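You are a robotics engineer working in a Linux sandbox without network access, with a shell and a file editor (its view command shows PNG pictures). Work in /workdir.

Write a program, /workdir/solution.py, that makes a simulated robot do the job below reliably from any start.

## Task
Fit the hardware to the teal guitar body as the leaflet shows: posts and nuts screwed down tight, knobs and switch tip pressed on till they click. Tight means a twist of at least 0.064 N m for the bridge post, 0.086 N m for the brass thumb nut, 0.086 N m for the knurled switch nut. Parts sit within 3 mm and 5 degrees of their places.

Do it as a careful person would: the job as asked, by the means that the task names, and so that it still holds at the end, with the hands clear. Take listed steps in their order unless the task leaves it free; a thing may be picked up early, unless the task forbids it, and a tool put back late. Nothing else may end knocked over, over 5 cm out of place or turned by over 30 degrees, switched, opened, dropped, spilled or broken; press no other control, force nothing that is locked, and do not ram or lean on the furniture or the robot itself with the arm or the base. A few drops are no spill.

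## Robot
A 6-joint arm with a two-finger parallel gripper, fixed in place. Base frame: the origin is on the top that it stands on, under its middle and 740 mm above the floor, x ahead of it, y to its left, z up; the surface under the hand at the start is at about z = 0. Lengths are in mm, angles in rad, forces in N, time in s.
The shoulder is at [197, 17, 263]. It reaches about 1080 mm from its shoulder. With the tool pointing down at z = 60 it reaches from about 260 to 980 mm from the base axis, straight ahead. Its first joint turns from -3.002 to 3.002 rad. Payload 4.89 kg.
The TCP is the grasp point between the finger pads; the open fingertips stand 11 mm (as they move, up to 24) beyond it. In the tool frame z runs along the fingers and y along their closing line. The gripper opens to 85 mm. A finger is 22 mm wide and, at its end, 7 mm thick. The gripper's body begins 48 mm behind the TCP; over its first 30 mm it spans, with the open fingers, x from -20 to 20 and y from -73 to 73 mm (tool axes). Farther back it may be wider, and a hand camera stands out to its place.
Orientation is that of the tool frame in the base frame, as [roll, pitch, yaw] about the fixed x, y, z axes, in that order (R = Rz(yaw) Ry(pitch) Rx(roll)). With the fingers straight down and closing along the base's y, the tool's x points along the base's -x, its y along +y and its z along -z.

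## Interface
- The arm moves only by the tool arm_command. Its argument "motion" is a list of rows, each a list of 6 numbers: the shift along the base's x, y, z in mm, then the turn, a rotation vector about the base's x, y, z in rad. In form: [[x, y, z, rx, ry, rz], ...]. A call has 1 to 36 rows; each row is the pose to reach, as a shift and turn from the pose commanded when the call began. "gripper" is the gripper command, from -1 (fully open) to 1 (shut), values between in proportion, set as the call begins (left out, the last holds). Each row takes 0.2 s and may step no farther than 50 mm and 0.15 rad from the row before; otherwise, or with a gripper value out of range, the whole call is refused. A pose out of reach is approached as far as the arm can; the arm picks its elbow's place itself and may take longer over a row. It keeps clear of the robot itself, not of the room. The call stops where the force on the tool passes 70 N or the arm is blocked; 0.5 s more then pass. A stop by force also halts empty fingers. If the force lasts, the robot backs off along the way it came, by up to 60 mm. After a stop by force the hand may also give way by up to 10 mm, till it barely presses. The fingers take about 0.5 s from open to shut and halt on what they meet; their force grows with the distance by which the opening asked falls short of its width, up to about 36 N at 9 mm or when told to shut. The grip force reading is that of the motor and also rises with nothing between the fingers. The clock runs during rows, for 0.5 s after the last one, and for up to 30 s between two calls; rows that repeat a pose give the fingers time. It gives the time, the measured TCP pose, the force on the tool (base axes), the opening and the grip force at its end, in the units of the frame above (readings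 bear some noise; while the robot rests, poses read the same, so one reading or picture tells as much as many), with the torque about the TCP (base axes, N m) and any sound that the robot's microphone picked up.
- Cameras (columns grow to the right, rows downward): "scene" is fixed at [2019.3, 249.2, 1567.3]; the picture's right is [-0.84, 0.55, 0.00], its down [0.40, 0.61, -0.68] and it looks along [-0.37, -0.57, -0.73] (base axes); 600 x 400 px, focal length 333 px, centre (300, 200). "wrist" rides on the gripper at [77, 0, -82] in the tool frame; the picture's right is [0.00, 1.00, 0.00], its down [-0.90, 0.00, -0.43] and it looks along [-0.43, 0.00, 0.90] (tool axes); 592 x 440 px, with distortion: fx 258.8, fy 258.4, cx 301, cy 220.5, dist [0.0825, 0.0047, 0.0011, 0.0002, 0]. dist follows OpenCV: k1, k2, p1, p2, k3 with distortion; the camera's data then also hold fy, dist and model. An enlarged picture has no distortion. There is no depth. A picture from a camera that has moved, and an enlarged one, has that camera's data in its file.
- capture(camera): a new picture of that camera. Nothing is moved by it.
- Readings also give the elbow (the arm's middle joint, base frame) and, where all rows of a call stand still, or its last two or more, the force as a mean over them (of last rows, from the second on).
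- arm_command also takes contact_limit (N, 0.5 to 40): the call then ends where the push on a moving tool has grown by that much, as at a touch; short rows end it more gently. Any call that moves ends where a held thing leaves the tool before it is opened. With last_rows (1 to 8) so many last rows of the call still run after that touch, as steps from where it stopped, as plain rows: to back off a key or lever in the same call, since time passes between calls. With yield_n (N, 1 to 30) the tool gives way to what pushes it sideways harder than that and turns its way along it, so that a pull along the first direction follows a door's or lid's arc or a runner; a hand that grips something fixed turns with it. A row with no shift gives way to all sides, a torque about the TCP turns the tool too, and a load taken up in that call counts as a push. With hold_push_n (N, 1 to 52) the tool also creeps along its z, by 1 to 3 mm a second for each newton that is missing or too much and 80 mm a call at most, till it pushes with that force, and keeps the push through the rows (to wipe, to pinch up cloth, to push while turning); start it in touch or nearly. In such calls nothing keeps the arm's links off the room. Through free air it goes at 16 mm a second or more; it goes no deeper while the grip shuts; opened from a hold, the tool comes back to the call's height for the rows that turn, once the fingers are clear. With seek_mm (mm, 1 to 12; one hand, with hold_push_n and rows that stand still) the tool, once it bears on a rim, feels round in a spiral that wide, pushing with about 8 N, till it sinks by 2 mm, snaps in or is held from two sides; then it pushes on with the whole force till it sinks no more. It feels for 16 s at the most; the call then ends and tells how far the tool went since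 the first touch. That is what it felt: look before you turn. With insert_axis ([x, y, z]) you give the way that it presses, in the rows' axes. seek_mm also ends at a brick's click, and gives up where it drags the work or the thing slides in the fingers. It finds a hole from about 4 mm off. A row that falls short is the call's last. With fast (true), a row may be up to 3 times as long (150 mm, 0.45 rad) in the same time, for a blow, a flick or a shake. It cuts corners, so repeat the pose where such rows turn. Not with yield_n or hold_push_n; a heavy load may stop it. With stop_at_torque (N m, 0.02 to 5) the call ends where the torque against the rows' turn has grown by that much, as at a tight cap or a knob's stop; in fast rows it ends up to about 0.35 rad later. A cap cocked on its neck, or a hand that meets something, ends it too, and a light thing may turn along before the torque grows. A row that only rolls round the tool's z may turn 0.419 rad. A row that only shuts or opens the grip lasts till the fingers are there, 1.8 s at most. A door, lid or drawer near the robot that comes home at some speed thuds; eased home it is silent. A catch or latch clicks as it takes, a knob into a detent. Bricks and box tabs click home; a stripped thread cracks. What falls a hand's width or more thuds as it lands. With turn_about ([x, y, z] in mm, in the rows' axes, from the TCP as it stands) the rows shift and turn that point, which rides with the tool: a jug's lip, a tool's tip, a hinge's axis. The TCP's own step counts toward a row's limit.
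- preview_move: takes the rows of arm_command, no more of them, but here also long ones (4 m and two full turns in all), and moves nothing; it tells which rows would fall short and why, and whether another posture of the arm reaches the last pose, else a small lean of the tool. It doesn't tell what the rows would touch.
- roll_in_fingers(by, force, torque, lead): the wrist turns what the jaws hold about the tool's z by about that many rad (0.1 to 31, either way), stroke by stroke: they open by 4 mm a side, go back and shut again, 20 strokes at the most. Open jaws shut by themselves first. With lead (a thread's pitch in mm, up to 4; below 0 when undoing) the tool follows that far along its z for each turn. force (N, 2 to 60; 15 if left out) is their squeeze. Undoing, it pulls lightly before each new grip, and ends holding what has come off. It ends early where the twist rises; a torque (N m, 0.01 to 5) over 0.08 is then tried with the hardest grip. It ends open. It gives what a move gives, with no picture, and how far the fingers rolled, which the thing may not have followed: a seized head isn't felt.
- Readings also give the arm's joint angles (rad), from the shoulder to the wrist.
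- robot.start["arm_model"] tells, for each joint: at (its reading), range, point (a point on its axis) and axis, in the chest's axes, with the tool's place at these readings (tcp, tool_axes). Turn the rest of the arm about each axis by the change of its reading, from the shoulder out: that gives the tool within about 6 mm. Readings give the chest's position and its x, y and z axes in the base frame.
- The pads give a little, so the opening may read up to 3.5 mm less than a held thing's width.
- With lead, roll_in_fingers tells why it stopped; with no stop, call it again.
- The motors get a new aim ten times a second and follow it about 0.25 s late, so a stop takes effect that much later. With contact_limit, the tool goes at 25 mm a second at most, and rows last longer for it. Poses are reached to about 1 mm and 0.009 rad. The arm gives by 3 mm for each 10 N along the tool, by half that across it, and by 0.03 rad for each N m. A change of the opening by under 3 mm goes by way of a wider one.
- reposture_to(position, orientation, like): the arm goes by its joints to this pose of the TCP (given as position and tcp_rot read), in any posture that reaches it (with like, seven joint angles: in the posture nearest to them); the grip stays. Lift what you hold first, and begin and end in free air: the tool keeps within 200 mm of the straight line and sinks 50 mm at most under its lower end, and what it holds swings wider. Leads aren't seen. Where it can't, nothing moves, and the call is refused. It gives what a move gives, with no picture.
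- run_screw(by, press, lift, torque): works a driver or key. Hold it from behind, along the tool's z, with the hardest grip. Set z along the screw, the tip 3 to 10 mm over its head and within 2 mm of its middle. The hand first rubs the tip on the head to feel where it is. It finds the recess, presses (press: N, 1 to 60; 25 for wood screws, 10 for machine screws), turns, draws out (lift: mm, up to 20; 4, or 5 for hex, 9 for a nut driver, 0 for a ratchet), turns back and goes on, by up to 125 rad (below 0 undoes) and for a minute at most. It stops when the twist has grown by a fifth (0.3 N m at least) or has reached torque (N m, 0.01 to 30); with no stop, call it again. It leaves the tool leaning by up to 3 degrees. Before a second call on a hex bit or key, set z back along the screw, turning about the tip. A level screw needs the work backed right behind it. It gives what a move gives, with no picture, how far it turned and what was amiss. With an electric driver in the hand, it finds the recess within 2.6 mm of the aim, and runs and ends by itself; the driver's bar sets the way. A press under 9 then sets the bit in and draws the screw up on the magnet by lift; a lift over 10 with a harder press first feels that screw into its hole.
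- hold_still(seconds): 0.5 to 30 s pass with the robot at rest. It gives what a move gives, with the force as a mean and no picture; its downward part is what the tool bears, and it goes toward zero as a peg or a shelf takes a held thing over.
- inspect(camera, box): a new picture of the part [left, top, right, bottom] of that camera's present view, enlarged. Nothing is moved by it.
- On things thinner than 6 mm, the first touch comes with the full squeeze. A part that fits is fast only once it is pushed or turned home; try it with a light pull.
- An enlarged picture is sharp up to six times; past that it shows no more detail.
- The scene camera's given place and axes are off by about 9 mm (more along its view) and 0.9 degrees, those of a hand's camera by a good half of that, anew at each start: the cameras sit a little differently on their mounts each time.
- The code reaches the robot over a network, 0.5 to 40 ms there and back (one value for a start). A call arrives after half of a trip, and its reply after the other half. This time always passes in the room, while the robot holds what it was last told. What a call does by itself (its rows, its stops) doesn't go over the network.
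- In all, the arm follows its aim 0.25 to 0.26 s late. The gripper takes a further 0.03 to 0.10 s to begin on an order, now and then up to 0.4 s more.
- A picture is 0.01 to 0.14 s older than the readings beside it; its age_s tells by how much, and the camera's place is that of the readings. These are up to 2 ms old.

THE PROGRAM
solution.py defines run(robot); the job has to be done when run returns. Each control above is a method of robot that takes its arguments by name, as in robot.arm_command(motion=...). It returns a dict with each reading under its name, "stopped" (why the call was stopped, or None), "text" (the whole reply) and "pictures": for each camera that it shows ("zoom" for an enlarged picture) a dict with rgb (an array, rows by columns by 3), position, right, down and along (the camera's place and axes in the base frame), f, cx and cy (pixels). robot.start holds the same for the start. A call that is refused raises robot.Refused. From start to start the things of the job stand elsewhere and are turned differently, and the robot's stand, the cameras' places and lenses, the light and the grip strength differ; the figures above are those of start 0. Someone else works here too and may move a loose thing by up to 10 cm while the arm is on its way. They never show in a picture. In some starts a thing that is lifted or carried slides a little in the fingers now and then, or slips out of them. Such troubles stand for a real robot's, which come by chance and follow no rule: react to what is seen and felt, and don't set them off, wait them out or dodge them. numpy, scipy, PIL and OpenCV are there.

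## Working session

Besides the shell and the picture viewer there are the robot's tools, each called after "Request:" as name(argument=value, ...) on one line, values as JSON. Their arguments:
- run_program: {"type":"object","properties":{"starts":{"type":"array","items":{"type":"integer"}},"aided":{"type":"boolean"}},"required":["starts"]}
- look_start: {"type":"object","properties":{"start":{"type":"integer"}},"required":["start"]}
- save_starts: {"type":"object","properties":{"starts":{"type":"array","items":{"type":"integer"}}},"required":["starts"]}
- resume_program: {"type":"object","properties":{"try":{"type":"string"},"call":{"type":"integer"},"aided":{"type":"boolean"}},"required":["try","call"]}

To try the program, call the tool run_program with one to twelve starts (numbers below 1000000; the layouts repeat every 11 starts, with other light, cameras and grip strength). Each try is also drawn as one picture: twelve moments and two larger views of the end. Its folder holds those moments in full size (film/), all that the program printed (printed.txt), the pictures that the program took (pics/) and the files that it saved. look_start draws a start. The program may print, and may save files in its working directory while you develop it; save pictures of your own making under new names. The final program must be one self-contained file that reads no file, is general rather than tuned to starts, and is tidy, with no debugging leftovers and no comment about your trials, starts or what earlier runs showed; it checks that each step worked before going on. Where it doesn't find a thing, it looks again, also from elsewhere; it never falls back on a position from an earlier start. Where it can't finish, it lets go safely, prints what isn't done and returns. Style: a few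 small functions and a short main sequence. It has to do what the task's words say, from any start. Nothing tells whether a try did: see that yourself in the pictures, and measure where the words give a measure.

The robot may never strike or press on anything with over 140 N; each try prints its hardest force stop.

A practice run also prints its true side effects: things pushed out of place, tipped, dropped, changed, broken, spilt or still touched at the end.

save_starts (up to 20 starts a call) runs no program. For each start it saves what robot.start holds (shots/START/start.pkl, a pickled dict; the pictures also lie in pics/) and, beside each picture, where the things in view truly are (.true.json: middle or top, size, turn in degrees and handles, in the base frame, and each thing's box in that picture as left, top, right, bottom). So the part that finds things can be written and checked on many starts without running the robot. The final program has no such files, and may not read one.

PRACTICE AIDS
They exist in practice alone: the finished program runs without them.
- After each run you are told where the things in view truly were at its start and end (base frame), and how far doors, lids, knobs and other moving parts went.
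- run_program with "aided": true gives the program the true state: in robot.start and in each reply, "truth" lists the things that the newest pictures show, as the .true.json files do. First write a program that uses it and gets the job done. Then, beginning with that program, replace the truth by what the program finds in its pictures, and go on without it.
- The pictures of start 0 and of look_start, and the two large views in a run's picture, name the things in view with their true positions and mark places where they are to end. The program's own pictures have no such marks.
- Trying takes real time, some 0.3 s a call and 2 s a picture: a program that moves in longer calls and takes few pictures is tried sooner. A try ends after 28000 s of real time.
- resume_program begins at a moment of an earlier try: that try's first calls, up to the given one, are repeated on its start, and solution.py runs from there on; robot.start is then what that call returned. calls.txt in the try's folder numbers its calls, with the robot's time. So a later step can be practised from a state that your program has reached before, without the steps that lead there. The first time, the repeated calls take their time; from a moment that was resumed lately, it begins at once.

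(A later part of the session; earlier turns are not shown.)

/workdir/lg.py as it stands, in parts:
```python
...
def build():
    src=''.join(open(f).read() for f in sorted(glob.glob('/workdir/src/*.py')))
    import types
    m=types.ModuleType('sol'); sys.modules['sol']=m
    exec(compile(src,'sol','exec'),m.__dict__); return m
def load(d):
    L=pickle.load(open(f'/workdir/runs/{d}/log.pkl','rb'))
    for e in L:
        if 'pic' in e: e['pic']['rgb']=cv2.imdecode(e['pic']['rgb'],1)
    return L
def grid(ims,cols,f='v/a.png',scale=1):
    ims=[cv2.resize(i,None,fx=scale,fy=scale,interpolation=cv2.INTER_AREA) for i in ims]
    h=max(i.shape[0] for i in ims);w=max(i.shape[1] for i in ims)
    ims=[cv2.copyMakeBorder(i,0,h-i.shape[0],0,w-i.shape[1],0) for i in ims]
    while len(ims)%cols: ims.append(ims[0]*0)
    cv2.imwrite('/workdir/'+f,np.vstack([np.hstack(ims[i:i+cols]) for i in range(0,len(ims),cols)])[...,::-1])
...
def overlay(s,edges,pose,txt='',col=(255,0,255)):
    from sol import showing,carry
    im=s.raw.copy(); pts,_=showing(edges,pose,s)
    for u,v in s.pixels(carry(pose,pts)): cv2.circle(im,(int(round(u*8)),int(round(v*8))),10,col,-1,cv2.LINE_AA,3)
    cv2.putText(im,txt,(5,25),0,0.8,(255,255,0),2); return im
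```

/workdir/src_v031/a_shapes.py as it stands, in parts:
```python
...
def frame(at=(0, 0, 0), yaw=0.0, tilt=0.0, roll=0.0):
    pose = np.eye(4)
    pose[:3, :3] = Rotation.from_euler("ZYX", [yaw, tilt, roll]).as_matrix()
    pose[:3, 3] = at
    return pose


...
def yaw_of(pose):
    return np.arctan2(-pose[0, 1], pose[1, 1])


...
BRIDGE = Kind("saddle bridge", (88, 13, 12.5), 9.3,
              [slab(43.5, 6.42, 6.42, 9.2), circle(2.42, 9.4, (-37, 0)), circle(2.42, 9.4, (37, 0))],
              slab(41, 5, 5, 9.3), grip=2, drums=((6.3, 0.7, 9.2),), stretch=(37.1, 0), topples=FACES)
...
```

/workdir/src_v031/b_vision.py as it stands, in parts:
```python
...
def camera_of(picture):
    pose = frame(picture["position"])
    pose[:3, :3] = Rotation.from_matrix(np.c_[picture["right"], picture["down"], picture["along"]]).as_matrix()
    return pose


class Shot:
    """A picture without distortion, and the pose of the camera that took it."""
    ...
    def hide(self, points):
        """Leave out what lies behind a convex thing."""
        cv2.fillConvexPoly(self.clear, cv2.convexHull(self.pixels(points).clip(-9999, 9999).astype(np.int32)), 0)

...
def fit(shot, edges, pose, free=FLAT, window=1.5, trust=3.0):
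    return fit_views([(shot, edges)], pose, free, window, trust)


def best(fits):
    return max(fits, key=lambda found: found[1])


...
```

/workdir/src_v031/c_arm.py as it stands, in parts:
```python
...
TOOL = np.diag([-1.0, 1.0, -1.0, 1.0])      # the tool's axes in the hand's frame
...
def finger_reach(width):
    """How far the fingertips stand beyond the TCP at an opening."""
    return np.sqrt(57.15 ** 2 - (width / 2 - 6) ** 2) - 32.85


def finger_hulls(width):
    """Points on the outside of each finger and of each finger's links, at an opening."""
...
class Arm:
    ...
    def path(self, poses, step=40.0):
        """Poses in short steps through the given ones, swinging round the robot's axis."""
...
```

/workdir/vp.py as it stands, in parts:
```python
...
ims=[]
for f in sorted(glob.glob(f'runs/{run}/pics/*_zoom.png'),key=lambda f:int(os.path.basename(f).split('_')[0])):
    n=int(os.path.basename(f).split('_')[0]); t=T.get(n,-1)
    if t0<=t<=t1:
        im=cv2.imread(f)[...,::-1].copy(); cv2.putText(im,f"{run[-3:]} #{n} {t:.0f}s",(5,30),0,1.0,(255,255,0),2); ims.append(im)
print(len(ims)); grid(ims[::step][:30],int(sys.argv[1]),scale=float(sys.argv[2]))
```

```bash
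cd /workdir && ls runs | tail -20; ls runs/031_start202 runs/031_start202/film; ls runs/031_start202/pics | wc -l; cat runs/031_start202/printed.txt; cat runs/031_start209/printed.txt; cat lg.py | head -40
```

```text
029_start171
029_start172
029_start173
029_start174
030_start168
030_start169
030_start170
030_start174
031_start200
031_start201
031_start202
031_start203
031_start204
031_start205
031_start206
031_start207
031_start208
031_start209
031_start210
032_start209
runs/031_start202:
calls.txt
film
film.png
pics
printed.txt
solution.py

runs/031_start202/film:
00_0s.png
01_23s.png
02_61s.png
03_85s.png
04_123s.png
05_218s.png
06_413s.png
07_575s.png
08_960s.png
09_1272s.png
10_1686s.png
11_1782s.png
278
bridge post: fitted
bridge post: fitted
tailpiece: fitted
brass thumb nut: fitted
brass thumb nut: fitted
jack cup: fitted
saddle bridge: fitted
switch disc: fitted
switch nut: fitted
silver pickup: it slipped out of the fingers, trying again
silver pickup: it is not where it was expected, trying again
Stopped: the silver pickup was not found. Not fitted: silver pickup, slim white pickup, black pickup, wide pickup ring, slim pickup ring, wide pickup ring, switch tip, control knob, control knob, control knob, control knob
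bridge post: fitted
bridge post: fitted
tailpiece: fitted
brass thumb nut: fitted
brass thumb nut: fitted
jack cup: fitted
saddle bridge: it slipped out of the fingers, trying again
saddle bridge: fitted
switch disc: fitted
switch nut: fitted
silver pickup: fitted
slim white pickup: fitted
black pickup: fitted
wide pickup ring: fitted
slim pickup ring: fitted
wide pickup ring: fitted
switch tip: fitted
control knob: fitted
control knob: fitted
control knob: fitted
control knob: fitted
import pickle,cv2,numpy as np,glob,sys
def build():
    src=''.join(open(f).read() for f in sorted(glob.glob('/workdir/src/*.py')))
    import types
    m=types.ModuleType('sol'); sys.modules['sol']=m
    exec(compile(src,'sol','exec'),m.__dict__); return m
def load(d):
    L=pickle.load(open(f'/workdir/runs/{d}/log.pkl','rb'))
    for e in L:
        if 'pic' in e: e['pic']['rgb']=cv2.imdecode(e['pic']['rgb'],1)
    return L
def grid(ims,cols,f='v/a.png',scale=1):
    ims=[cv2.resize(i,None,fx=scale,fy=scale,interpolation=cv2.INTER_AREA) for i in ims]
    h=max(i.shape[0] for i in ims);w=max(i.shape[1] for i in ims)
    ims=[cv2.copyMakeBorder(i,0,h-i.shape[0],0,w-i.shape[1],0) for i in ims]
    while len(ims)%cols: ims.append(ims[0]*0)
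    cv2.imwrite('/workdir/'+f,np.vstack([np.hstack(ims[i:i+cols]) for i in range(0,len(ims),cols)])[...,::-1])
np.set_printoptions(precision=2,suppress=True,linewidth=200)
def shot_of(e):
    from sol import Shot,finger_hulls,carry
    p=dict(e['pic'])
    if p['rgb'].ndim!=3: p['rgb']=cv2.imdecode(p['rgb'],1)
    s=Shot(p,e['hand']@e['mount']); s.raw=p['rgb']
    for pts in finger_hulls(e['width']): s.hide(carry(e['hand'],pts))
    return s
def overlay(s,edges,pose,txt='',col=(255,0,255)):
    from sol import showing,carry
    im=s.raw.copy(); pts,_=showing(edges,pose,s)
    for u,v in s.pixels(carry(pose,pts)): cv2.circle(im,(int(round(u*8)),int(round(v*8))),10,col,-1,cv2.LINE_AA,3)
    cv2.putText(im,txt,(5,25),0,0.8,(255,255,0),2); return im
```

```bash
cd /workdir && grep -n "" runs/031_start202/calls.txt | sed -n '1,5p' | cut -c1-200; grep -n -i "slip\|left the" runs/031_start202/calls.txt | cut -c1-200; ls runs/031_start202/pics | tail -130 | grep png | tr '\n' ' '; awk '$2>600' runs/031_start202/calls.txt | grep -n inspect | head -30 | cut -c1-150
```

```text
1:1 1.8 s arm_command
2:2 1.8 s preview_move
3:3 4.7 s arm_command
4:4 4.7 s inspect
5:5 5.8 s preview_move
441_zoom.png 444_zoom.png 456_zoom.png 460_zoom.png 462_zoom.png 472_zoom.png 477_zoom.png 479_zoom.png 489_zoom.png 492_zoom.png 496_zoom.png 499_zoom.png 512_zoom.png 515_zoom.png 519_zoom.png 522_zoom.png 526_zoom.png 529_zoom.png 533_zoom.png 545_zoom.png 551_zoom.png 554_zoom.png 558_zoom.png 561_zoom.png 565_zoom.png 571_zoom.png 574_zoom.png 578_zoom.png 581_zoom.png 593_zoom.png 596_zoom.png 600_zoom.png 603_zoom.png 608_zoom.png 611_zoom.png 615_zoom.png 627_zoom.png 632_zoom.png 635_zoom.png 638_zoom.png 641_zoom.png 646_zoom.png 649_zoom.png 652_zoom.png 655_zoom.png 659_zoom.png 662_zoom.png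 665_zoom.png 668_zoom.png 673_zoom.png 676_zoom.png 679_zoom.png 682_zoom.png 686_zoom.png 689_zoom.png 693_zoom.png 696_zoom.png 701_zoom.png 704_zoom.png 707_zoom.png 710_zoom.png 714_zoom.png 717_zoom.png 720_zoom.png 723_zoom.png 6:216 655.6 s inspect
14:224 665.5 s inspect
16:226 667.1 s inspect
20:230 674.0 s inspect
23:233 676.3 s inspect
36:246 829.9 s inspect
41:251 836.1 s inspect
43:253 837.8 s inspect
47:257 844.2 s inspect
50:260 846.6 s inspect
58:268 859.6 s inspect
62:272 863.9 s inspect
67:277 870.1 s inspect
69:279 871.8 s inspect
73:283 878.0 s inspect
76:286 880.4 s inspect
85:295 894.6 s inspect
124:334 906.3 s inspect
130:340 913.6 s inspect
132:342 915.2 s inspect
136:346 921.1 s inspect
139:349 923.4 s inspect
147:357 934.2 s inspect
181:391 940.5 s inspect
186:396 946.7 s inspect
188:398 948.3 s inspect
192:402 954.5 s inspect
195:405 957.1 s inspect
206:416 976.0 s inspect
210:420 980.8 s inspect
```

View /workdir/runs/031_start202/film.png

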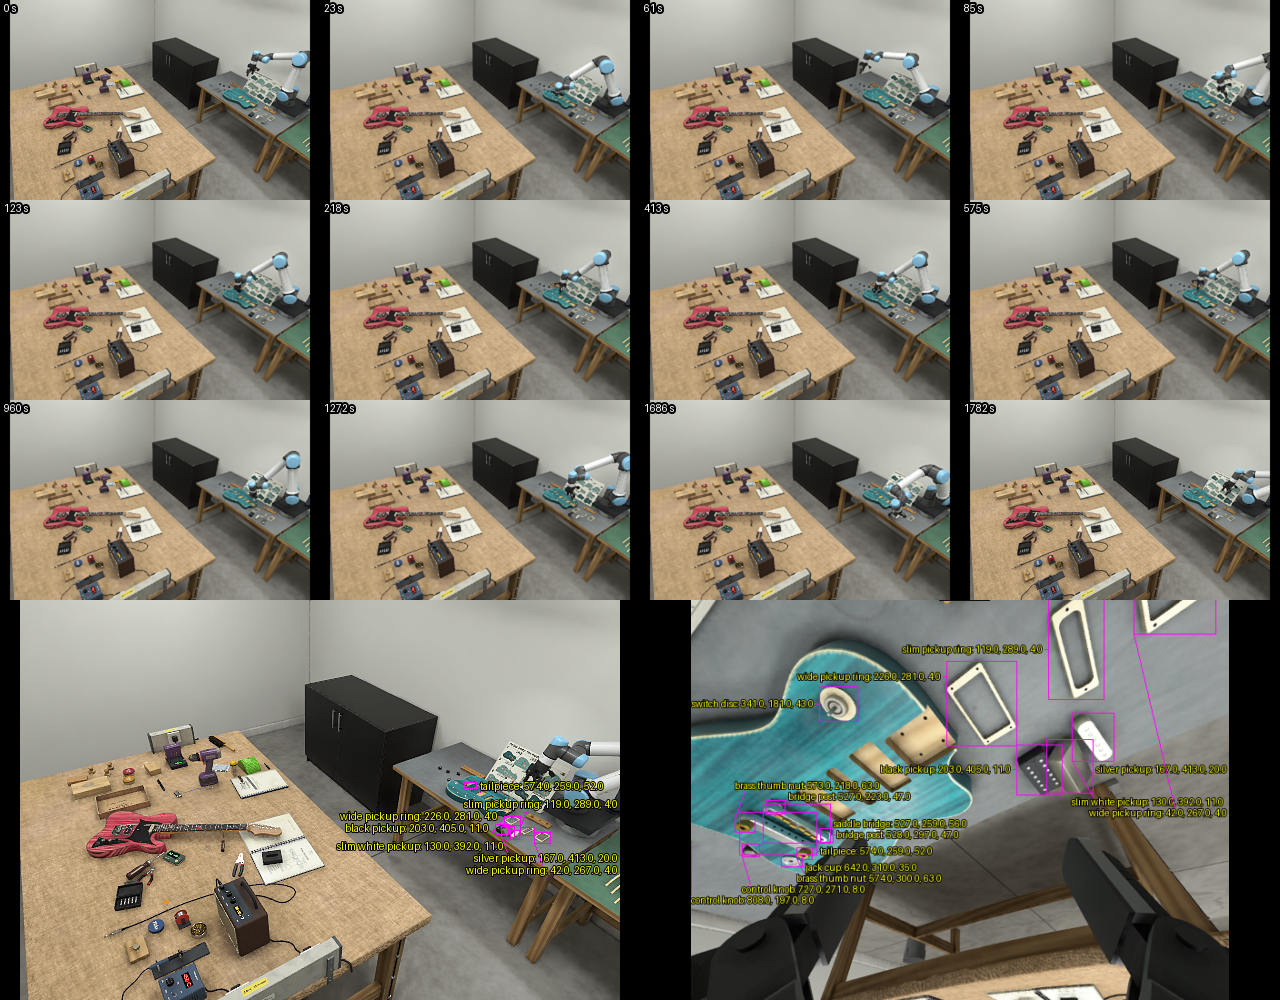

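```bash
cd /workdir && ls runs/031_start202/pics | grep png | sed 's/_zoom.png//' | sort -n | tr '\n' ' '; echo; awk '$2>1230 && $2<1420' runs/031_start202/calls.txt | grep inspect | tr '\n' ';'
```

```text
000_scene.png 000_wrist.png 004 008 012 016 020 023 029 033 037 042 055 059 065 069 075 078 083 090 093 098 101 115 119 121 131 137 139 143 146 159 165 167 177 182 184 189 192 200 206 211 213 217 220 232 240 242 251 259 261 265 268 283 288 290 294 297 305 309 315 317 321 324 333 372 379 381 385 388 396 430 435 437 441 444 456 460 462 472 477 479 489 492 496 499 512 515 519 522 526 529 533 545 551 554 558 561 565 571 574 578 581 593 596 600 603 608 611 615 627 632 635 638 641 646 649 652 655 659 662 665 668 673 676 679 682 686 689 693 696 701 704 707 710 714 717 720 723 
479 1232.2 s inspect;483 1241.6 s inspect;486 1245.5 s inspect;490 1254.8 s inspect;502 1265.0 s inspect;507 1274.0 s inspect;510 1277.8 s inspect;514 1284.8 s inspect;517 1288.6 s inspect;521 1324.7 s inspect;527 1334.4 s inspect;530 1338.2 s inspect;533 1343.8 s inspect;536 1347.4 s inspect;548 1384.5 s inspect;551 1390.5 s inspect;555 1401.2 s inspect;558 1407.2 s inspect;562 1416.7 s inspect;
```

```bash
cd /workdir && cat > vn.py <<'E'
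# vn.py cols scale run n0 n1 [step]: own pictures by number
from lg import *
import os,sys
run=sys.argv[3]; n0,n1=int(sys.argv[4]),int(sys.argv[5]); step=int(sys.argv[6]) if len(sys.argv)>6 else 1
ims=[]
for f in sorted(glob.glob(f'runs/{run}/pics/*_zoom.png'),key=lambda f:int(os.path.basename(f).split('_')[0])):
    n=int(os.path.basename(f).split('_')[0])
    if n0<=n<=n1:
        im=cv2.imread(f)[...,::-1].copy(); cv2.putText(im,f"{run[-3:]} #{n}",(5,30),0,1.0,(255,255,0),2); ims.append(im)
print(len(ims)); grid(ims[::step][:30],int(sys.argv[1]),scale=float(sys.argv[2]))
E
python vn.py 4 0.6 031_start202 456 533
```

```text
17
```

View /workdir/v/a.png

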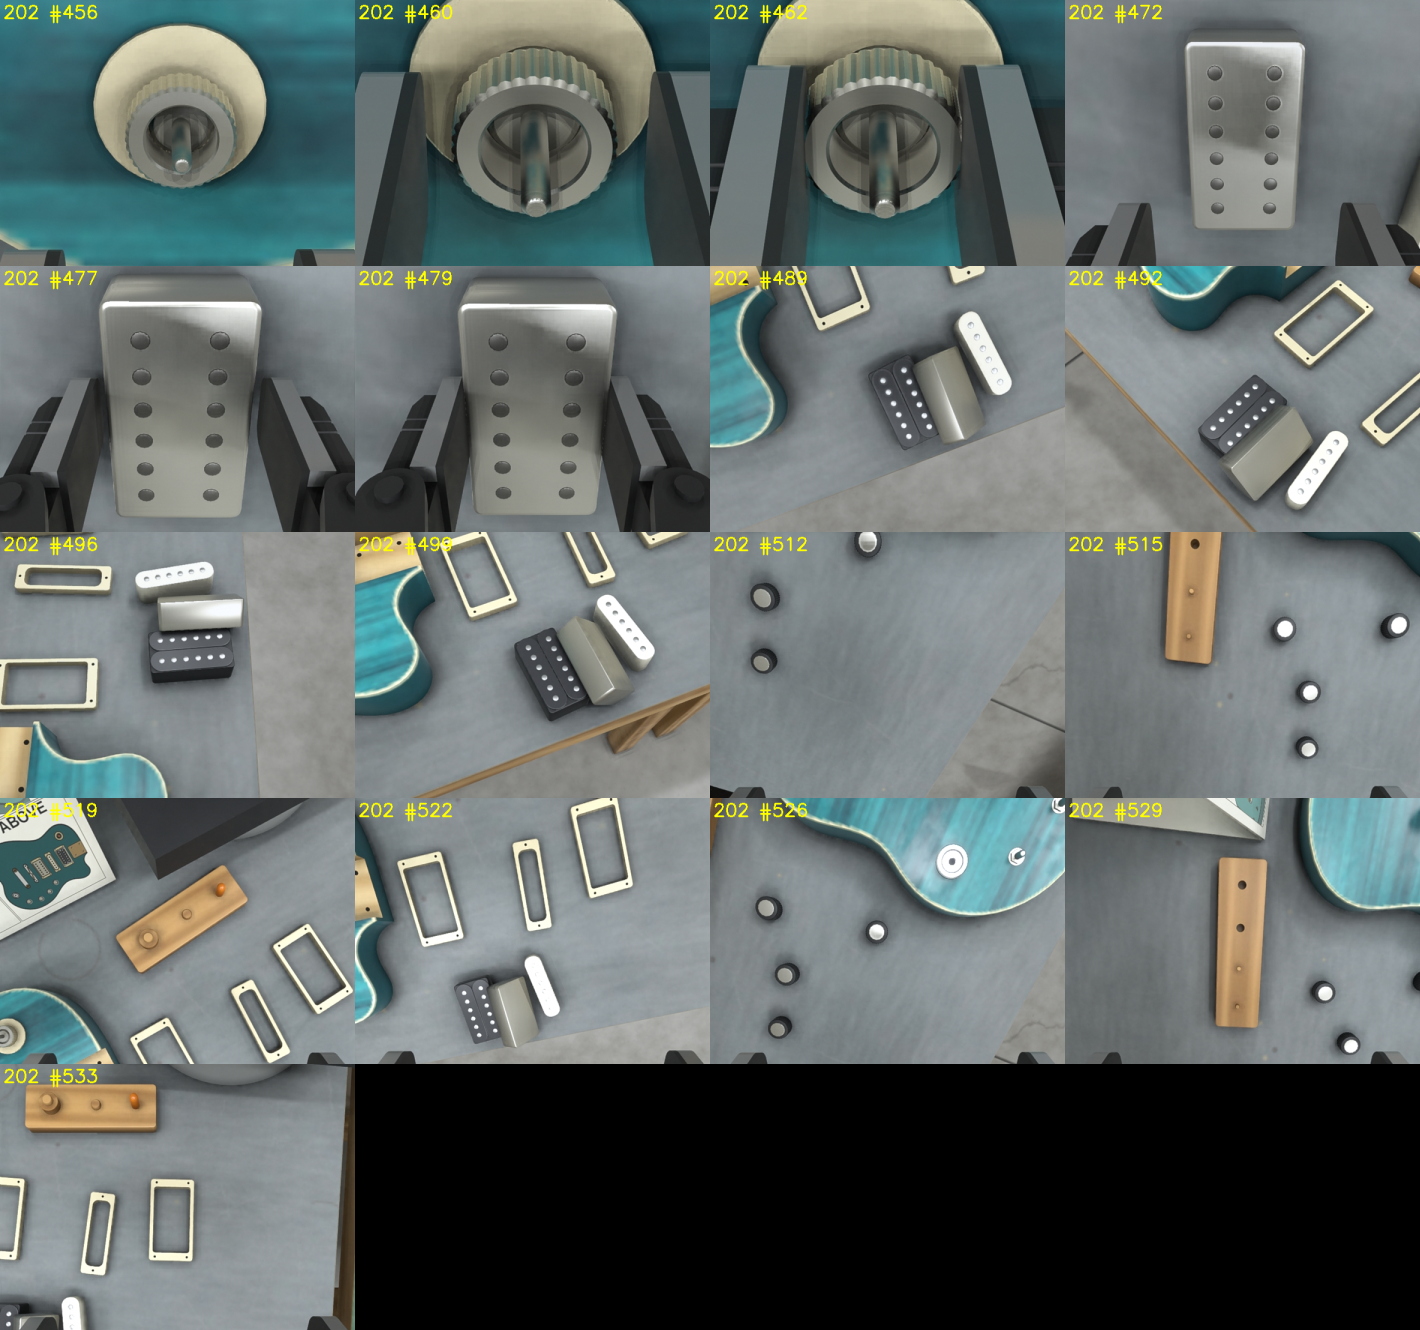

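```bash
cd /workdir && ls runs/031_start209/pics | grep png | sed 's/_zoom.png//' | sort -n | tr '\n' ' ' | cut -c1-700; echo; sed -n 255,300p runs/031_start209/calls.txt | tr '\n' ';'; cat runs/032_start209/printed.txt | head -40;  python vn.py 4 0.6 031_start209 280 345
```

```text
000_scene.png 000_wrist.png 005 008 012 016 020 023 029 033 037 042 055 059 065 069 074 077 082 095 100 110 112 117 120 135 142 144 148 151 167 173 175 180 183 193 197 204 206 210 214 228 233 235 239 242 257 263 265 269 272 280 285 291 293 297 300 309 312 323 329 332 336 339 344 349 351 355 359 362 365 373 443 449 451 455 458 466 499 505 507 511 514 525 532 534 544 551 553 558 561 569 573 578 580 585 588 596 600 605 607 611 614 622 634 642 644 649 652 660 665 671 673 677 680 688 693 698 700 704 707 715 742 747 749 753 756 770 774 776 780 783 796 801 803 807 810 822 827 829 833 836 847 851 853 858 861 

255 825.8 s inspect;256 827.5 s arm_command;257 827.5 s inspect;258 829.7 s arm_command;259 829.8 s preview_move;260 833.9 s arm_command;261 834.0 s inspect;262 834.1 s preview_move;263 836.3 s arm_command;264 836.3 s inspect;265 838.2 s arm_command;266 839.5 s arm_command;267 840.9 s arm_command;268 842.2 s arm_command;269 844.1 s arm_command;270 846.1 s arm_command;271 846.1 s preview_move;272 848.3 s arm_command;273 848.3 s inspect;274 848.5 s preview_move;275 850.6 s arm_command;276 850.7 s inspect;277 852.6 s arm_command;278 853.9 s arm_command;279 855.2 s arm_command;280 856.6 s arm_command;281 858.7 s arm_command;282 870.1 s arm_command;283 872.2 s arm_command;284 872.2 s preview_move;285 874.4 s arm_command;286 874.4 s inspect;287 876.0 s arm_command;288 877.5 s arm_command;289 879.3 s arm_command;290 879.3 s preview_move;291 884.2 s arm_command;292 884.3 s inspect;293 884.3 s preview_move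;294 888.1 s arm_command;295 888.1 s inspect;296 888.1 s preview_move;297 893.7 s arm_command;298 895.0 s arm_command;299 895.1 s inspect;300 895.1 s preview_move;start [309.3, -476.1, 82.5] [ 3.127 -0.066  0.072] [-0.2, 0.8, 0.7] [0.0, -0.04, -0.04] 12.8 stopped in row 4: it sank and bears again, or is held from two sides; the commanded pose is now the measured one ['the tool went since the first touch: [-2.2, 1.2, -4.6]']
     saddle bridge [310.0, -476.0, 63.0] 94.0 8 [51.0, 76.0]
     jack cup [362.0, -593.0, 35.0] 118.0 0 [22.0, 47.0]
     teal guitar body [312.0, -428.0, 35.0] 90.0 0 [0.0, 69.0]
[('saddle bridge', [310.0, -476.0, 63.0], 94.0, 8, [51.0, 76.0]), ('bridge post', [348.0, -479.0, 47.0], 100.0, 0, [32.0, 62.0]), ('bridge post', [274.0, -479.0, 47.0], 101.0, 0, [32.0, 62.0]), ('teal guitar body', [312.0, -428.0, 35.0], 90.0, 0, [0.0, 69.0])]
lift [309.3, -476.4, 102.9] [ 3.127 -0.066  0.073] [0.0, -1.1, -0.7] [0.02, -0.01, 0.04] 12.8 None []
     saddle bridge [310.0, -477.0, 84.0] 94.0 8 [72.0, 96.0]
     jack cup [362.0, -593.0, 35.0] 118.0 0 [22.0, 47.0]
     teal guitar body [312.0, -428.0, 35.0] 90.0 0 [0.0, 69.0]
rest [309.3, -476.4, 102.9] [ 3.127 -0.066  0.073] [0.2, 0.0, -0.8] [0.0, 0.01, 0.05] 12.8 None []
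     saddle bridge [310.0, -477.0, 84.0] 94.0 8 [72.0, 96.0]
     jack cup [362.0, -593.0, 35.0] 118.0 0 [22.0, 47.0]
     teal guitar body [312.0, -428.0, 35.0] 90.0 0 [0.0, 69.0]
open [309.3, -476.4, 102.8] [ 3.127 -0.066  0.073] [0.1, 0.0, -0.4] [-0.02, 0.0, 0.01] 20.0 None []
     saddle bridge [309.0, -468.0, 53.0] 106.0 7 [42.0, 65.0]
     jack cup [362.0, -593.0, 35.0] 118.0 0 [22.0, 47.0]
     teal guitar body [312.0, -428.0, 35.0] 90.0 0 [0.0, 69.0]
[('saddle bridge', [309.0, -468.0, 53.0], 106.0, 7, [42.0, 65.0]), ('bridge post', [348.0, -479.0, 47.0], 100.0, 0, [32.0, 62.0]), ('bridge post', [274.0, -479.0, 47.0], 101.0, 0, [32.0, 62.0]), ('teal guitar body', [312.0, -428.0, 35.0], 90.0, 0, [0.0, 69.0])]
14
```

View /workdir/v/a.png

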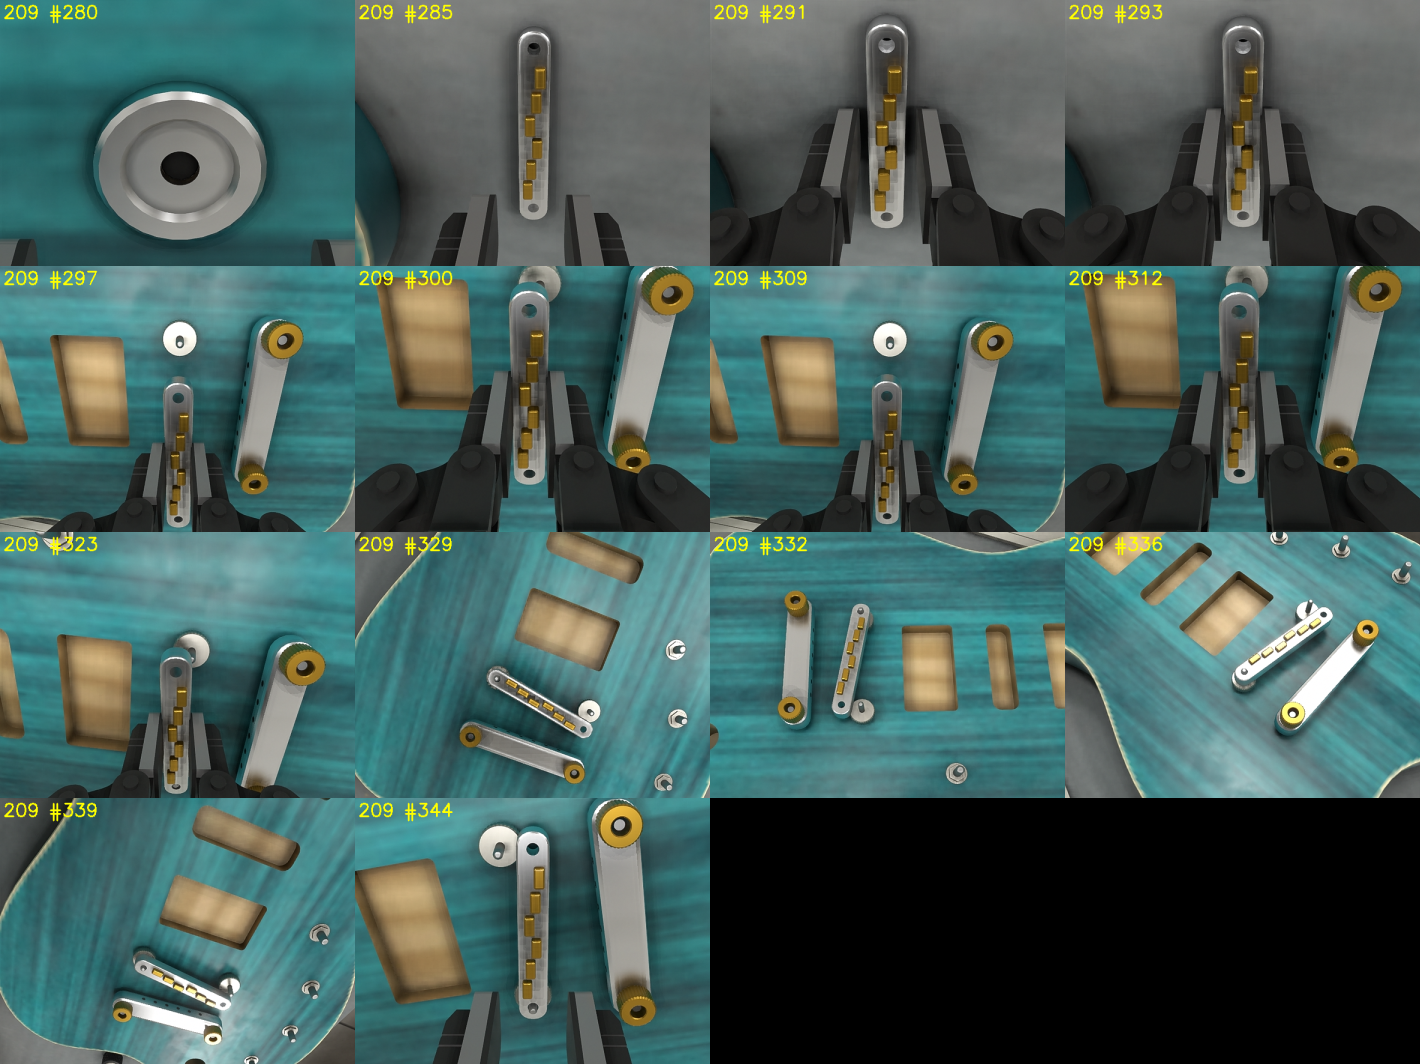

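```bash
cd /workdir && cat runs/031_start209/pics/300_zoom.json; cat > e310.py <<'E'
from lg import *
import json
S=build(); from sol import *
def pic(run,n):
    p=json.load(open(f'runs/{run}/pics/{n:03d}_zoom.json')); p['rgb']=cv2.imread(f'runs/{run}/pics/{n:03d}_zoom.png')[...,::-1].copy()
    s=Shot(p,camera_of(p)); s.raw=p['rgb']; return s
w=json.load(open('runs/031_start209/pics/000_wrist.json')); print(w)
E
python e310.py; python slips.py 2>&1 | tail -40; cat slips.py
```

```text
{"position": [389.9, -472.3, 178.6], "right": [0.0365, -0.9993, 0.0066], "down": [-0.9023, -0.0301, 0.4301], "along": [-0.4295, -0.0217, -0.9028], "f": 549.3, "cx": 296.3, "cy": 82.0, "age_s": 0.031}{'position': [484.1, -226.9, 347.7], 'right': [-0.0022, 1.0, -0.0009], 'down': [0.903, 0.0024, 0.4297], 'along': [0.4297, 0.0002, -0.903], 'f': 258.8, 'cx': 301.0, 'cy': 220.5, 'fy': 258.4, 'dist': [0.0825, 0.0047, 0.0011, 0.0002, 0], 'model': 'radial', 'age_s': 0.041}
Traceback (most recent call last):
  File "/workdir/slips.py", line 3, in <module>
    for d in sorted(glob.glob(f'runs/{sys.argv[1]}_*')):
                                      ~~~~~~~~^^^
IndexError: list index out of range
from lg import *
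ims=[]
for d in sorted(glob.glob(f'runs/{sys.argv[1]}_*')):
    r=d.split('/')[-1]; C=pickle.load(open(d+'/cmd.pkl','rb')); L=None
    for i,c in enumerate(C):
        if c['stopped'] and 'left the tool' in c['stopped']:
            L=L or load(r)
            print(r,c['clock'],'from',c['aim'][:3,3],'to',c['goal'][:3,3],'stopped at',c['pose'][:3,3],c['width'])
            es=[(k,e) for k,e in enumerate(L) if e['clock']>=c['clock']-0.01][:4]
            for k,e in (es[1],es[3]):
                im=e['pic']['rgb'].copy(); cv2.putText(im,f"{r[-3:]} {k} {e['clock']:.0f}",(5,25),0,0.8,(255,255,0),2); ims.append(im)
grid(ims,4,scale=0.55)
```

```bash
cd /workdir && cat >> e310.py <<'E'
R=np.array([[0,1,0],[-0.9,0,-0.43],[-0.43,0,0.9]]).T
cam=np.eye(4); cam[:3,:3]=Rotation.from_matrix(R).as_matrix(); cam[:3,3]=(77,0,-82); mount=TOOL@cam
ims=[]
for n in (293,300,312,323):
    s=pic('031_start209',n); s.pose=mount   # hand frame
    for pts in finger_hulls(12.8): s.hide(pts)
    g=frame((0,0,-2-finger_reach(13)))
    res=[]
    for p in np.radians([-8,-4,0,4,8]):
      for x in range(-6,7,2):
        for z in (-4,-2,0,2,4):
          for y in (-2,0,2):
            res.append(fit(s,BRIDGE.edges,g@frame((x,y,z),0,p),range(6),1.5,5.0))
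    pose,sh=best(res); print(n,sh,pose[:3,3],np.degrees(Rotation.from_matrix(pose[:3,:3]).as_euler('ZYX')))
    ims.append(overlay(s,BRIDGE.edges,pose,str(n)))
grid(ims,2)
E
time python e310.py
```

```text
{'position': [484.1, -226.9, 347.7], 'right': [-0.0022, 1.0, -0.0009], 'down': [0.903, 0.0024, 0.4297], 'along': [0.4297, 0.0002, -0.903], 'f': 258.8, 'cx': 301.0, 'cy': 220.5, 'fy': 258.4, 'dist': [0.0825, 0.0047, 0.0011, 0.0002, 0], 'model': 'radial', 'age_s': 0.041}
293 0.778809218950064 [  2.29  -1.23 -22.25] [-0.34 -2.63  0.68]
300 0.8254352030947776 [  3.66  -1.39 -21.99] [-0.23 -0.15 -0.16]
312 0.8297055057618439 [  3.57  -1.35 -21.86] [-0.21  0.57  0.09]
323 0.8053466317854807 [  4.27  -1.43 -23.23] [-0.28  5.45  0.22]
real	0m23.793s
user	0m23.929s
sys	0m0.056s
```

```bash
cd /workdir && for f in runs/02[5-9]_*/printed.txt runs/030_*/printed.txt; do awk -v f=$(basename $(dirname $f)) '/^=====/{p=$0} /STUCK|SLID/{print f, p, "|", $0}' $f; done | cut -c1-170 | head -90
```

```text
025_start122 ===== switch tip (186, 80) 1147.5 |   SLID [-0.36  0.    3.27 -0.    0.   -0.  ] 0.82
025_start130 ===== switch tip (186, 80) 242.5 |   SLID [ -1.59  -0.   -13.59  -0.    -0.    -0.  ] 0.58
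027_start144 ===== saddle bridge (0, 0) 1210.7 |   SLID [-4.33  0.    4.06  0.    0.   -0.  ] 0.83
027_start144 ===== saddle bridge (0, 0) 1210.7 |   STUCK
027_start144 ===== saddle bridge (0, 0) 1210.7 |    STUCK [ 0.14 -0.26 66.18] 0.15 1.4 13.1 stopped in row 5: th enough 53.5
027_start144 ===== saddle bridge (0, 0) 1210.7 |   STUCK
027_start144 ===== saddle bridge (0, 0) 1210.7 |    STUCK [-0.12  0.82 66.65] 0.05 1.1 13.1 stopped in row 5: th enough 53.5
027_start144 ===== saddle bridge (0, 0) 1210.7 |   STUCK
027_start144 ===== saddle bridge (0, 0) 1210.7 |    STUCK [ 0.08  0.17 66.2 ] 0.06 1.2 13.1 stopped in row 5: th enough 53.5
027_start144 ===== saddle bridge (0, 0) 1210.7 |   STUCK
027_start144 ===== saddle bridge (0, 0) 1210.7 |   SLID [ 1.26 -0.   -2.7  -0.   -0.    0.  ] 0.89
027_start144 ===== wide pickup ring (50, 0) 1993.8 |   SLID [-2.03  0.01 -0.7  -0.    0.    0.  ] 0.45
027_start147 ===== saddle bridge (0, 0) 1048.4 |   SLID [-0.7  -0.    1.16  0.   -0.   -0.  ] 0.68
027_start150 ===== jack cup (-114, -52) 843.4 |   STUCK
027_start150 ===== switch tip (186, 80) 1433.7 |   SLID [ 0.83  0.    0.44  0.    0.   -0.  ] 0.72
027_start151 ===== tailpiece (-46, 0) 3637.0 |   STUCK
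027_start151 ===== tailpiece (-46, 0) 3637.0 |    STUCK [ 0.15  0.62 60.18] 0.03 -0.1 18.9 stopped in row 10: t enough 49.5
027_start151 ===== tailpiece (-46, 0) 3637.0 |   STUCK
027_start151 ===== tailpiece (-46, 0) 3637.0 |    STUCK [-0.04  0.42 59.88] 0.14 0.6 18.9 stopped in row 9: th enough 49.5
027_start151 ===== tailpiece (-46, 0) 3637.0 |   STUCK
027_start151 ===== tailpiece (-46, 0) 3637.0 |    STUCK [ 0.18  0.52 59.88] 0.07 1.1 18.9 stopped in row 9: th enough 49.5
027_start151 ===== tailpiece (-46, 0) 3637.0 |   STUCK
027_start151 ===== tailpiece (-46, 0) 3637.0 |   STUCK
027_start151 ===== tailpiece (-46, 0) 3637.0 |    STUCK [ 0.22  0.47 60.96] 0.14 0.6 18.9 stopped in row 9: th enough 49.5
027_start151 ===== tailpiece (-46, 0) 3637.0 |   STUCK
027_start151 ===== tailpiece (-46, 0) 3637.0 |    STUCK [ 0.4  -0.14 60.93] -0.08 1.2 18.9 stopped in row 10: t enough 49.5
027_start151 ===== tailpiece (-46, 0) 3637.0 |   STUCK
027_start151 ===== tailpiece (-46, 0) 3637.0 |    STUCK [ 0.18  0.36 60.65] -0.19 1.9 18.9 stopped in row 10: t enough 49.5
027_start151 ===== tailpiece (-46, 0) 3637.0 |   STUCK
027_start151 ===== tailpiece (-46, 0) 3637.0 |   STUCK
027_start151 ===== tailpiece (-46, 0) 3637.0 |    STUCK [-0.21  0.09 60.8 ] 0.45 1.6 18.6 stopped in row 8: th enough 49.5
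027_start151 ===== tailpiece (-46, 0) 3637.0 |   STUCK
027_start151 ===== tailpiece (-46, 0) 3637.0 |    STUCK [-0.27  0.56 60.89] -0.02 1.7 18.6 stopped in row 9: th enough 49.5
027_start151 ===== tailpiece (-46, 0) 3637.0 |   STUCK
027_start151 ===== tailpiece (-46, 0) 3637.0 |    STUCK [-0.29  0.72 60.68] -0.14 0.8 18.6 stopped in row 10: t enough 49.5
027_start151 ===== tailpiece (-46, 0) 3637.0 |   STUCK
027_start151 ===== slim pickup ring (105, 0) 6256.1 |   SLID [ 0.4   0.01  0.84 -0.    0.   -0.  ] 0.63
027_start151 ===== slim pickup ring (105, 0) 6256.1 |   STUCK
027_start151 ===== slim pickup ring (105, 0) 6256.1 |    STUCK [-0.29 -1.54 52.93] -0.32 1.4 26.4 stopped in row 6: th enough 46.5
027_start151 ===== slim pickup ring (105, 0) 6256.1 |   STUCK
027_start151 ===== slim pickup ring (105, 0) 6256.1 |    STUCK [ 0.65 -1.85 52.22] -0.25 2.0 26.4 stopped in row 8: th enough 46.5
027_start151 ===== slim pickup ring (105, 0) 6256.1 |   STUCK
027_start151 ===== slim pickup ring (105, 0) 6256.1 |    STUCK [ 0.59 -1.32 51.02] -0.36 1.8 26.4 stopped in row 8: th enough 46.5
027_start151 ===== slim pickup ring (105, 0) 6256.1 |   STUCK
027_start151 ===== slim pickup ring (105, 0) 6256.1 |   SLID [ 1.84 -0.02 -0.31 -0.    0.    0.  ] 0.63
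027_start151 ===== slim pickup ring (105, 0) 6256.1 |   STUCK
027_start151 ===== slim pickup ring (105, 0) 6256.1 |   SLID [ 0.01  0.02 -0.75  0.   -0.    0.  ] 0.57
027_start151 ===== slim pickup ring (105, 0) 6256.1 |    STUCK [ 1.21  1.6  49.05] 0.26 2.3 26.5 stopped in row 11: t enough 45.5
027_start151 ===== slim pickup ring (105, 0) 6256.1 |   STUCK
027_start151 ===== slim pickup ring (105, 0) 6256.1 |   SLID [-2.33 -0.    3.66 -0.   -0.   -0.  ] 0.64
027_start151 ===== slim pickup ring (105, 0) 6256.1 |    STUCK [-0.1   1.22 52.16] 0.28 0.5 26.5 stopped in row 7: th enough 47.6
027_start151 ===== slim pickup ring (105, 0) 6256.1 |   STUCK
027_start151 ===== slim pickup ring (105, 0) 6256.1 |   SLID [-0.54  0.02  0.92  0.    0.    0.  ] 0.86
027_start151 ===== slim pickup ring (105, 0) 6256.1 |    STUCK [-0.5   1.73 52.8 ] 0.11 1.1 26.5 stopped in row 7: th enough 48.5
027_start151 ===== slim pickup ring (105, 0) 6256.1 |   STUCK
027_start151 ===== slim pickup ring (105, 0) 6256.1 |   SLID [-0.4   0.01  1.9   0.    0.    0.  ] 0.67
027_start151 ===== slim pickup ring (105, 0) 6256.1 |   STUCK
027_start151 ===== slim pickup ring (105, 0) 6256.1 |    STUCK [ 0.78 -1.49 50.84] 0.21 1.6 26.5 stopped in row 8: th enough 46.9
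027_start151 ===== slim pickup ring (105, 0) 6256.1 |   STUCK
027_start151 ===== slim pickup ring (105, 0) 6256.1 |    STUCK [-0.42 -1.34 51.32] 0.4 1.8 26.5 stopped in row 8: th enough 46.9
027_start151 ===== slim pickup ring (105, 0) 6256.1 |   STUCK
027_start151 ===== slim pickup ring (105, 0) 6256.1 |    STUCK [-0.58 -1.35 50.76] 0.26 1.3 26.5 stopped in row 9: th enough 46.9
027_start151 ===== slim pickup ring (105, 0) 6256.1 |   STUCK
027_start151 ===== switch tip (186, 80) 7315.7 |   SLID [ 0.84 -0.    0.09  0.   -0.    0.  ] 0.98
027_start151 ===== control knob (65, -82) 7509.0 |   SLID [-0.43  0.02  2.15  0.   -0.   -0.  ] 0.98
027_start153 ===== switch nut (186, 80) 943.2 |   STUCK
027_start153 ===== control knob (-86, -104) 1675.8 |   STUCK
029_start163 ===== wide pickup ring (50, 0) 671.4 |   SLID [-0.31 -0.    0.44  0.    0.   -0.  ] 0.73
029_start164 ===== wide pickup ring (50, 0) 710.4 |   SLID [-0.34 -0.02 -0.36  0.    0.   -0.  ] 0.5
029_start164 ===== slim pickup ring (105, 0) 835.4 |   SLID [-0.54 -0.    0.97  0.   -0.   -0.  ] 0.7
029_start166 ===== slim pickup ring (105, 0) 503.0 |   SLID [-0.77  0.02  0.97 -0.    0.   -0.  ] 0.7
029_start167 ===== wide pickup ring (50, 0) 551.8 |   SLID [-0.35  0.    0.72 -0.    0.    0.  ] 0.91
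029_start174 ===== slim pickup ring (105, 0) 1383.4 |   SLID [-0.39  0.    0.45 -0.   -0.    0.  ] 0.59
030_start174 ===== slim white pickup (105, 0) 526.4 |   SLID [-0.23  0.03 -1.63 -0.    0.   -0.  ] 0.85
030_start174 ===== slim pickup ring (105, 0) 569.5 |   SLID [-0.55  0.01  0.66  0.    0.   -0.  ] 0.72
030_start174 ===== switch tip (186, 80) 686.5 |   SLID [ 1.54  0.01  2.08  0.   -0.    0.  ] 0.7
```

```bash
cd /workdir && ls runs/027_start144 runs/027_start151 runs/029_start164; for d in runs/02[5-9]_* runs/030_*; do [ -f $d/log.pkl ] && echo -n "$(basename $d) "; done; echo; grep -n -A22 "===== saddle" runs/027_start144/printed.txt | cut -c1-190
```

```text
runs/027_start144:
calls.txt
cmd.pkl
film.png
printed.txt
solution.py

runs/027_start151:
calls.txt
cmd.pkl
film.png
printed.txt
solution.py

runs/029_start164:
calls.txt
cmd.pkl
film.png
log.pkl
printed.txt
solution.py
025_start128 025_start130 027_start143 027_start152 028_start158 029_start163 029_start164 029_start165 029_start166 029_start167 029_start171 029_start172 029_start173 030_start168 030_start169 030_start170 
128:===== saddle bridge (0, 0) 1210.7
129-  grip 4.1 of 4.1 yaw -159 tilt -0.0 [ 0.   0.  26.3] clear 133
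130-  measure 95 [ 0.41 -0.15  0.  ] 0.02 1.6
131-  measure 96 [0.05 0.29 0.  ] -0.01 1.67
132-  width 12.6 0.05 [0.22 0.22 0.5 ]
133-  measure 97 [ 0.14 -0.03 -0.  ] -0.01 1.38
134-   >> 1229.3 stopped in row 8: the held thing left the tool; the commanded pose is now the measured one
135-saddle bridge: it slipped out of the fingers, trying again
136-  TROUBLE at 1229.3 [ 348.  -605.5   82.8] [ 347.95 -605.74   62.25]
137-  lead 105 [ 381.97 -679.47    7.77] -0.0 32 1.76
138-    both 108 [ 382.36 -679.57    6.68] -0.0 0.0 32 0.73 bottom 0.4
139-  grip 5.9 of 5.9 yaw -148 tilt -0.0 [-20.    0.   26.3] clear 123
140-  measure 109 [-0.43 -0.28  0.  ] 0.03 1.62
141-  measure 110 [ 0.22  0.26 -0.  ] 0.02 1.57
142-  width 13.1 -0.06 [0.31 0.12 0.17]
143-  measure 111 [ 0.29 -0.01 -0.  ] 0.13 1.37
144-  body 112 [-0.04 -0.02] 0.01 0.94 [ 310.15 -480.15] 90.04
145-  in hand 113 [-19.97   0.17 -26.43] [-0.    0.03 -0.    0.   -0.   -0.  ] 0.56 13.1
146-  SLID [-4.33  0.    4.06  0.    0.   -0.  ] 0.83
147-   above [-0.    0.02 66.7 ] -0.2 7.5 13.1  enough 53.5
148-   sunk [-0.03  0.12 66.53] -0.2 1.0 13.1 stopped in row 5: th enough 53.5
149-  STUCK
150-  body 114 [0.1  0.04] 0.1 0.94 [ 310.11 -480.05] 90.15
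```

```bash
cd /workdir && cat > ih2.py <<'E'
from lg import *
import re,os
S=build(); from sol import *
K={k.name:k for k in vars(S).values() if isinstance(k,Kind)}
out=[]
for d in sorted(glob.glob('runs/02[5-9]_*')+glob.glob('runs/030_*')):
    if not os.path.exists(d+'/log.pkl'): continue
    L=pickle.load(open(d+'/log.pkl','rb')); kind=None; last=None
    for l in open(d+'/printed.txt'):
        if l.startswith('====='): kind=K[re.match(r'===== (.*?) \(',l).group(1)]
        m=re.match(r'  measure (\d+)',l)
        if m: last=int(m.group(1))
        m=re.match(r'  in hand (\d+) \[(.*?)\]',l)
        if m and kind:
            i=int(m.group(1)); e=L[i]; g=L[last]
            # level part in hand at the grasp picture
            yaw=yaw_of(g['hand']); t=np.array(m.group(2).split(),float)
            held=inv(g['hand'])@frame((0,0,0),yaw); held[:3,3]=t
            out.append((d[5:],kind.name,last,i,held,{k:g[k] for k in('pic','hand','mount','width')},{k:e[k] for k in('pic','hand','mount','width')}))
pickle.dump(out,open('ih2.pkl','wb')); print(len(out))
from collections import Counter; print(Counter(o[1] for o in out))
E
python ih2.py; ls -la ih2.pkl
```

```text
89
Counter({'control knob': 12, 'bridge post': 12, 'wide pickup ring': 9, 'slim white pickup': 8, 'slim pickup ring': 7, 'switch tip': 6, 'tailpiece': 6, 'brass thumb nut': 6, 'silver pickup': 6, 'saddle bridge': 5, 'jack cup': 4, 'switch disc': 3, 'switch nut': 3, 'black pickup': 2})
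-rw-r--r-- 1 agent agent 54278852 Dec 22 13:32 ih2.pkl
```

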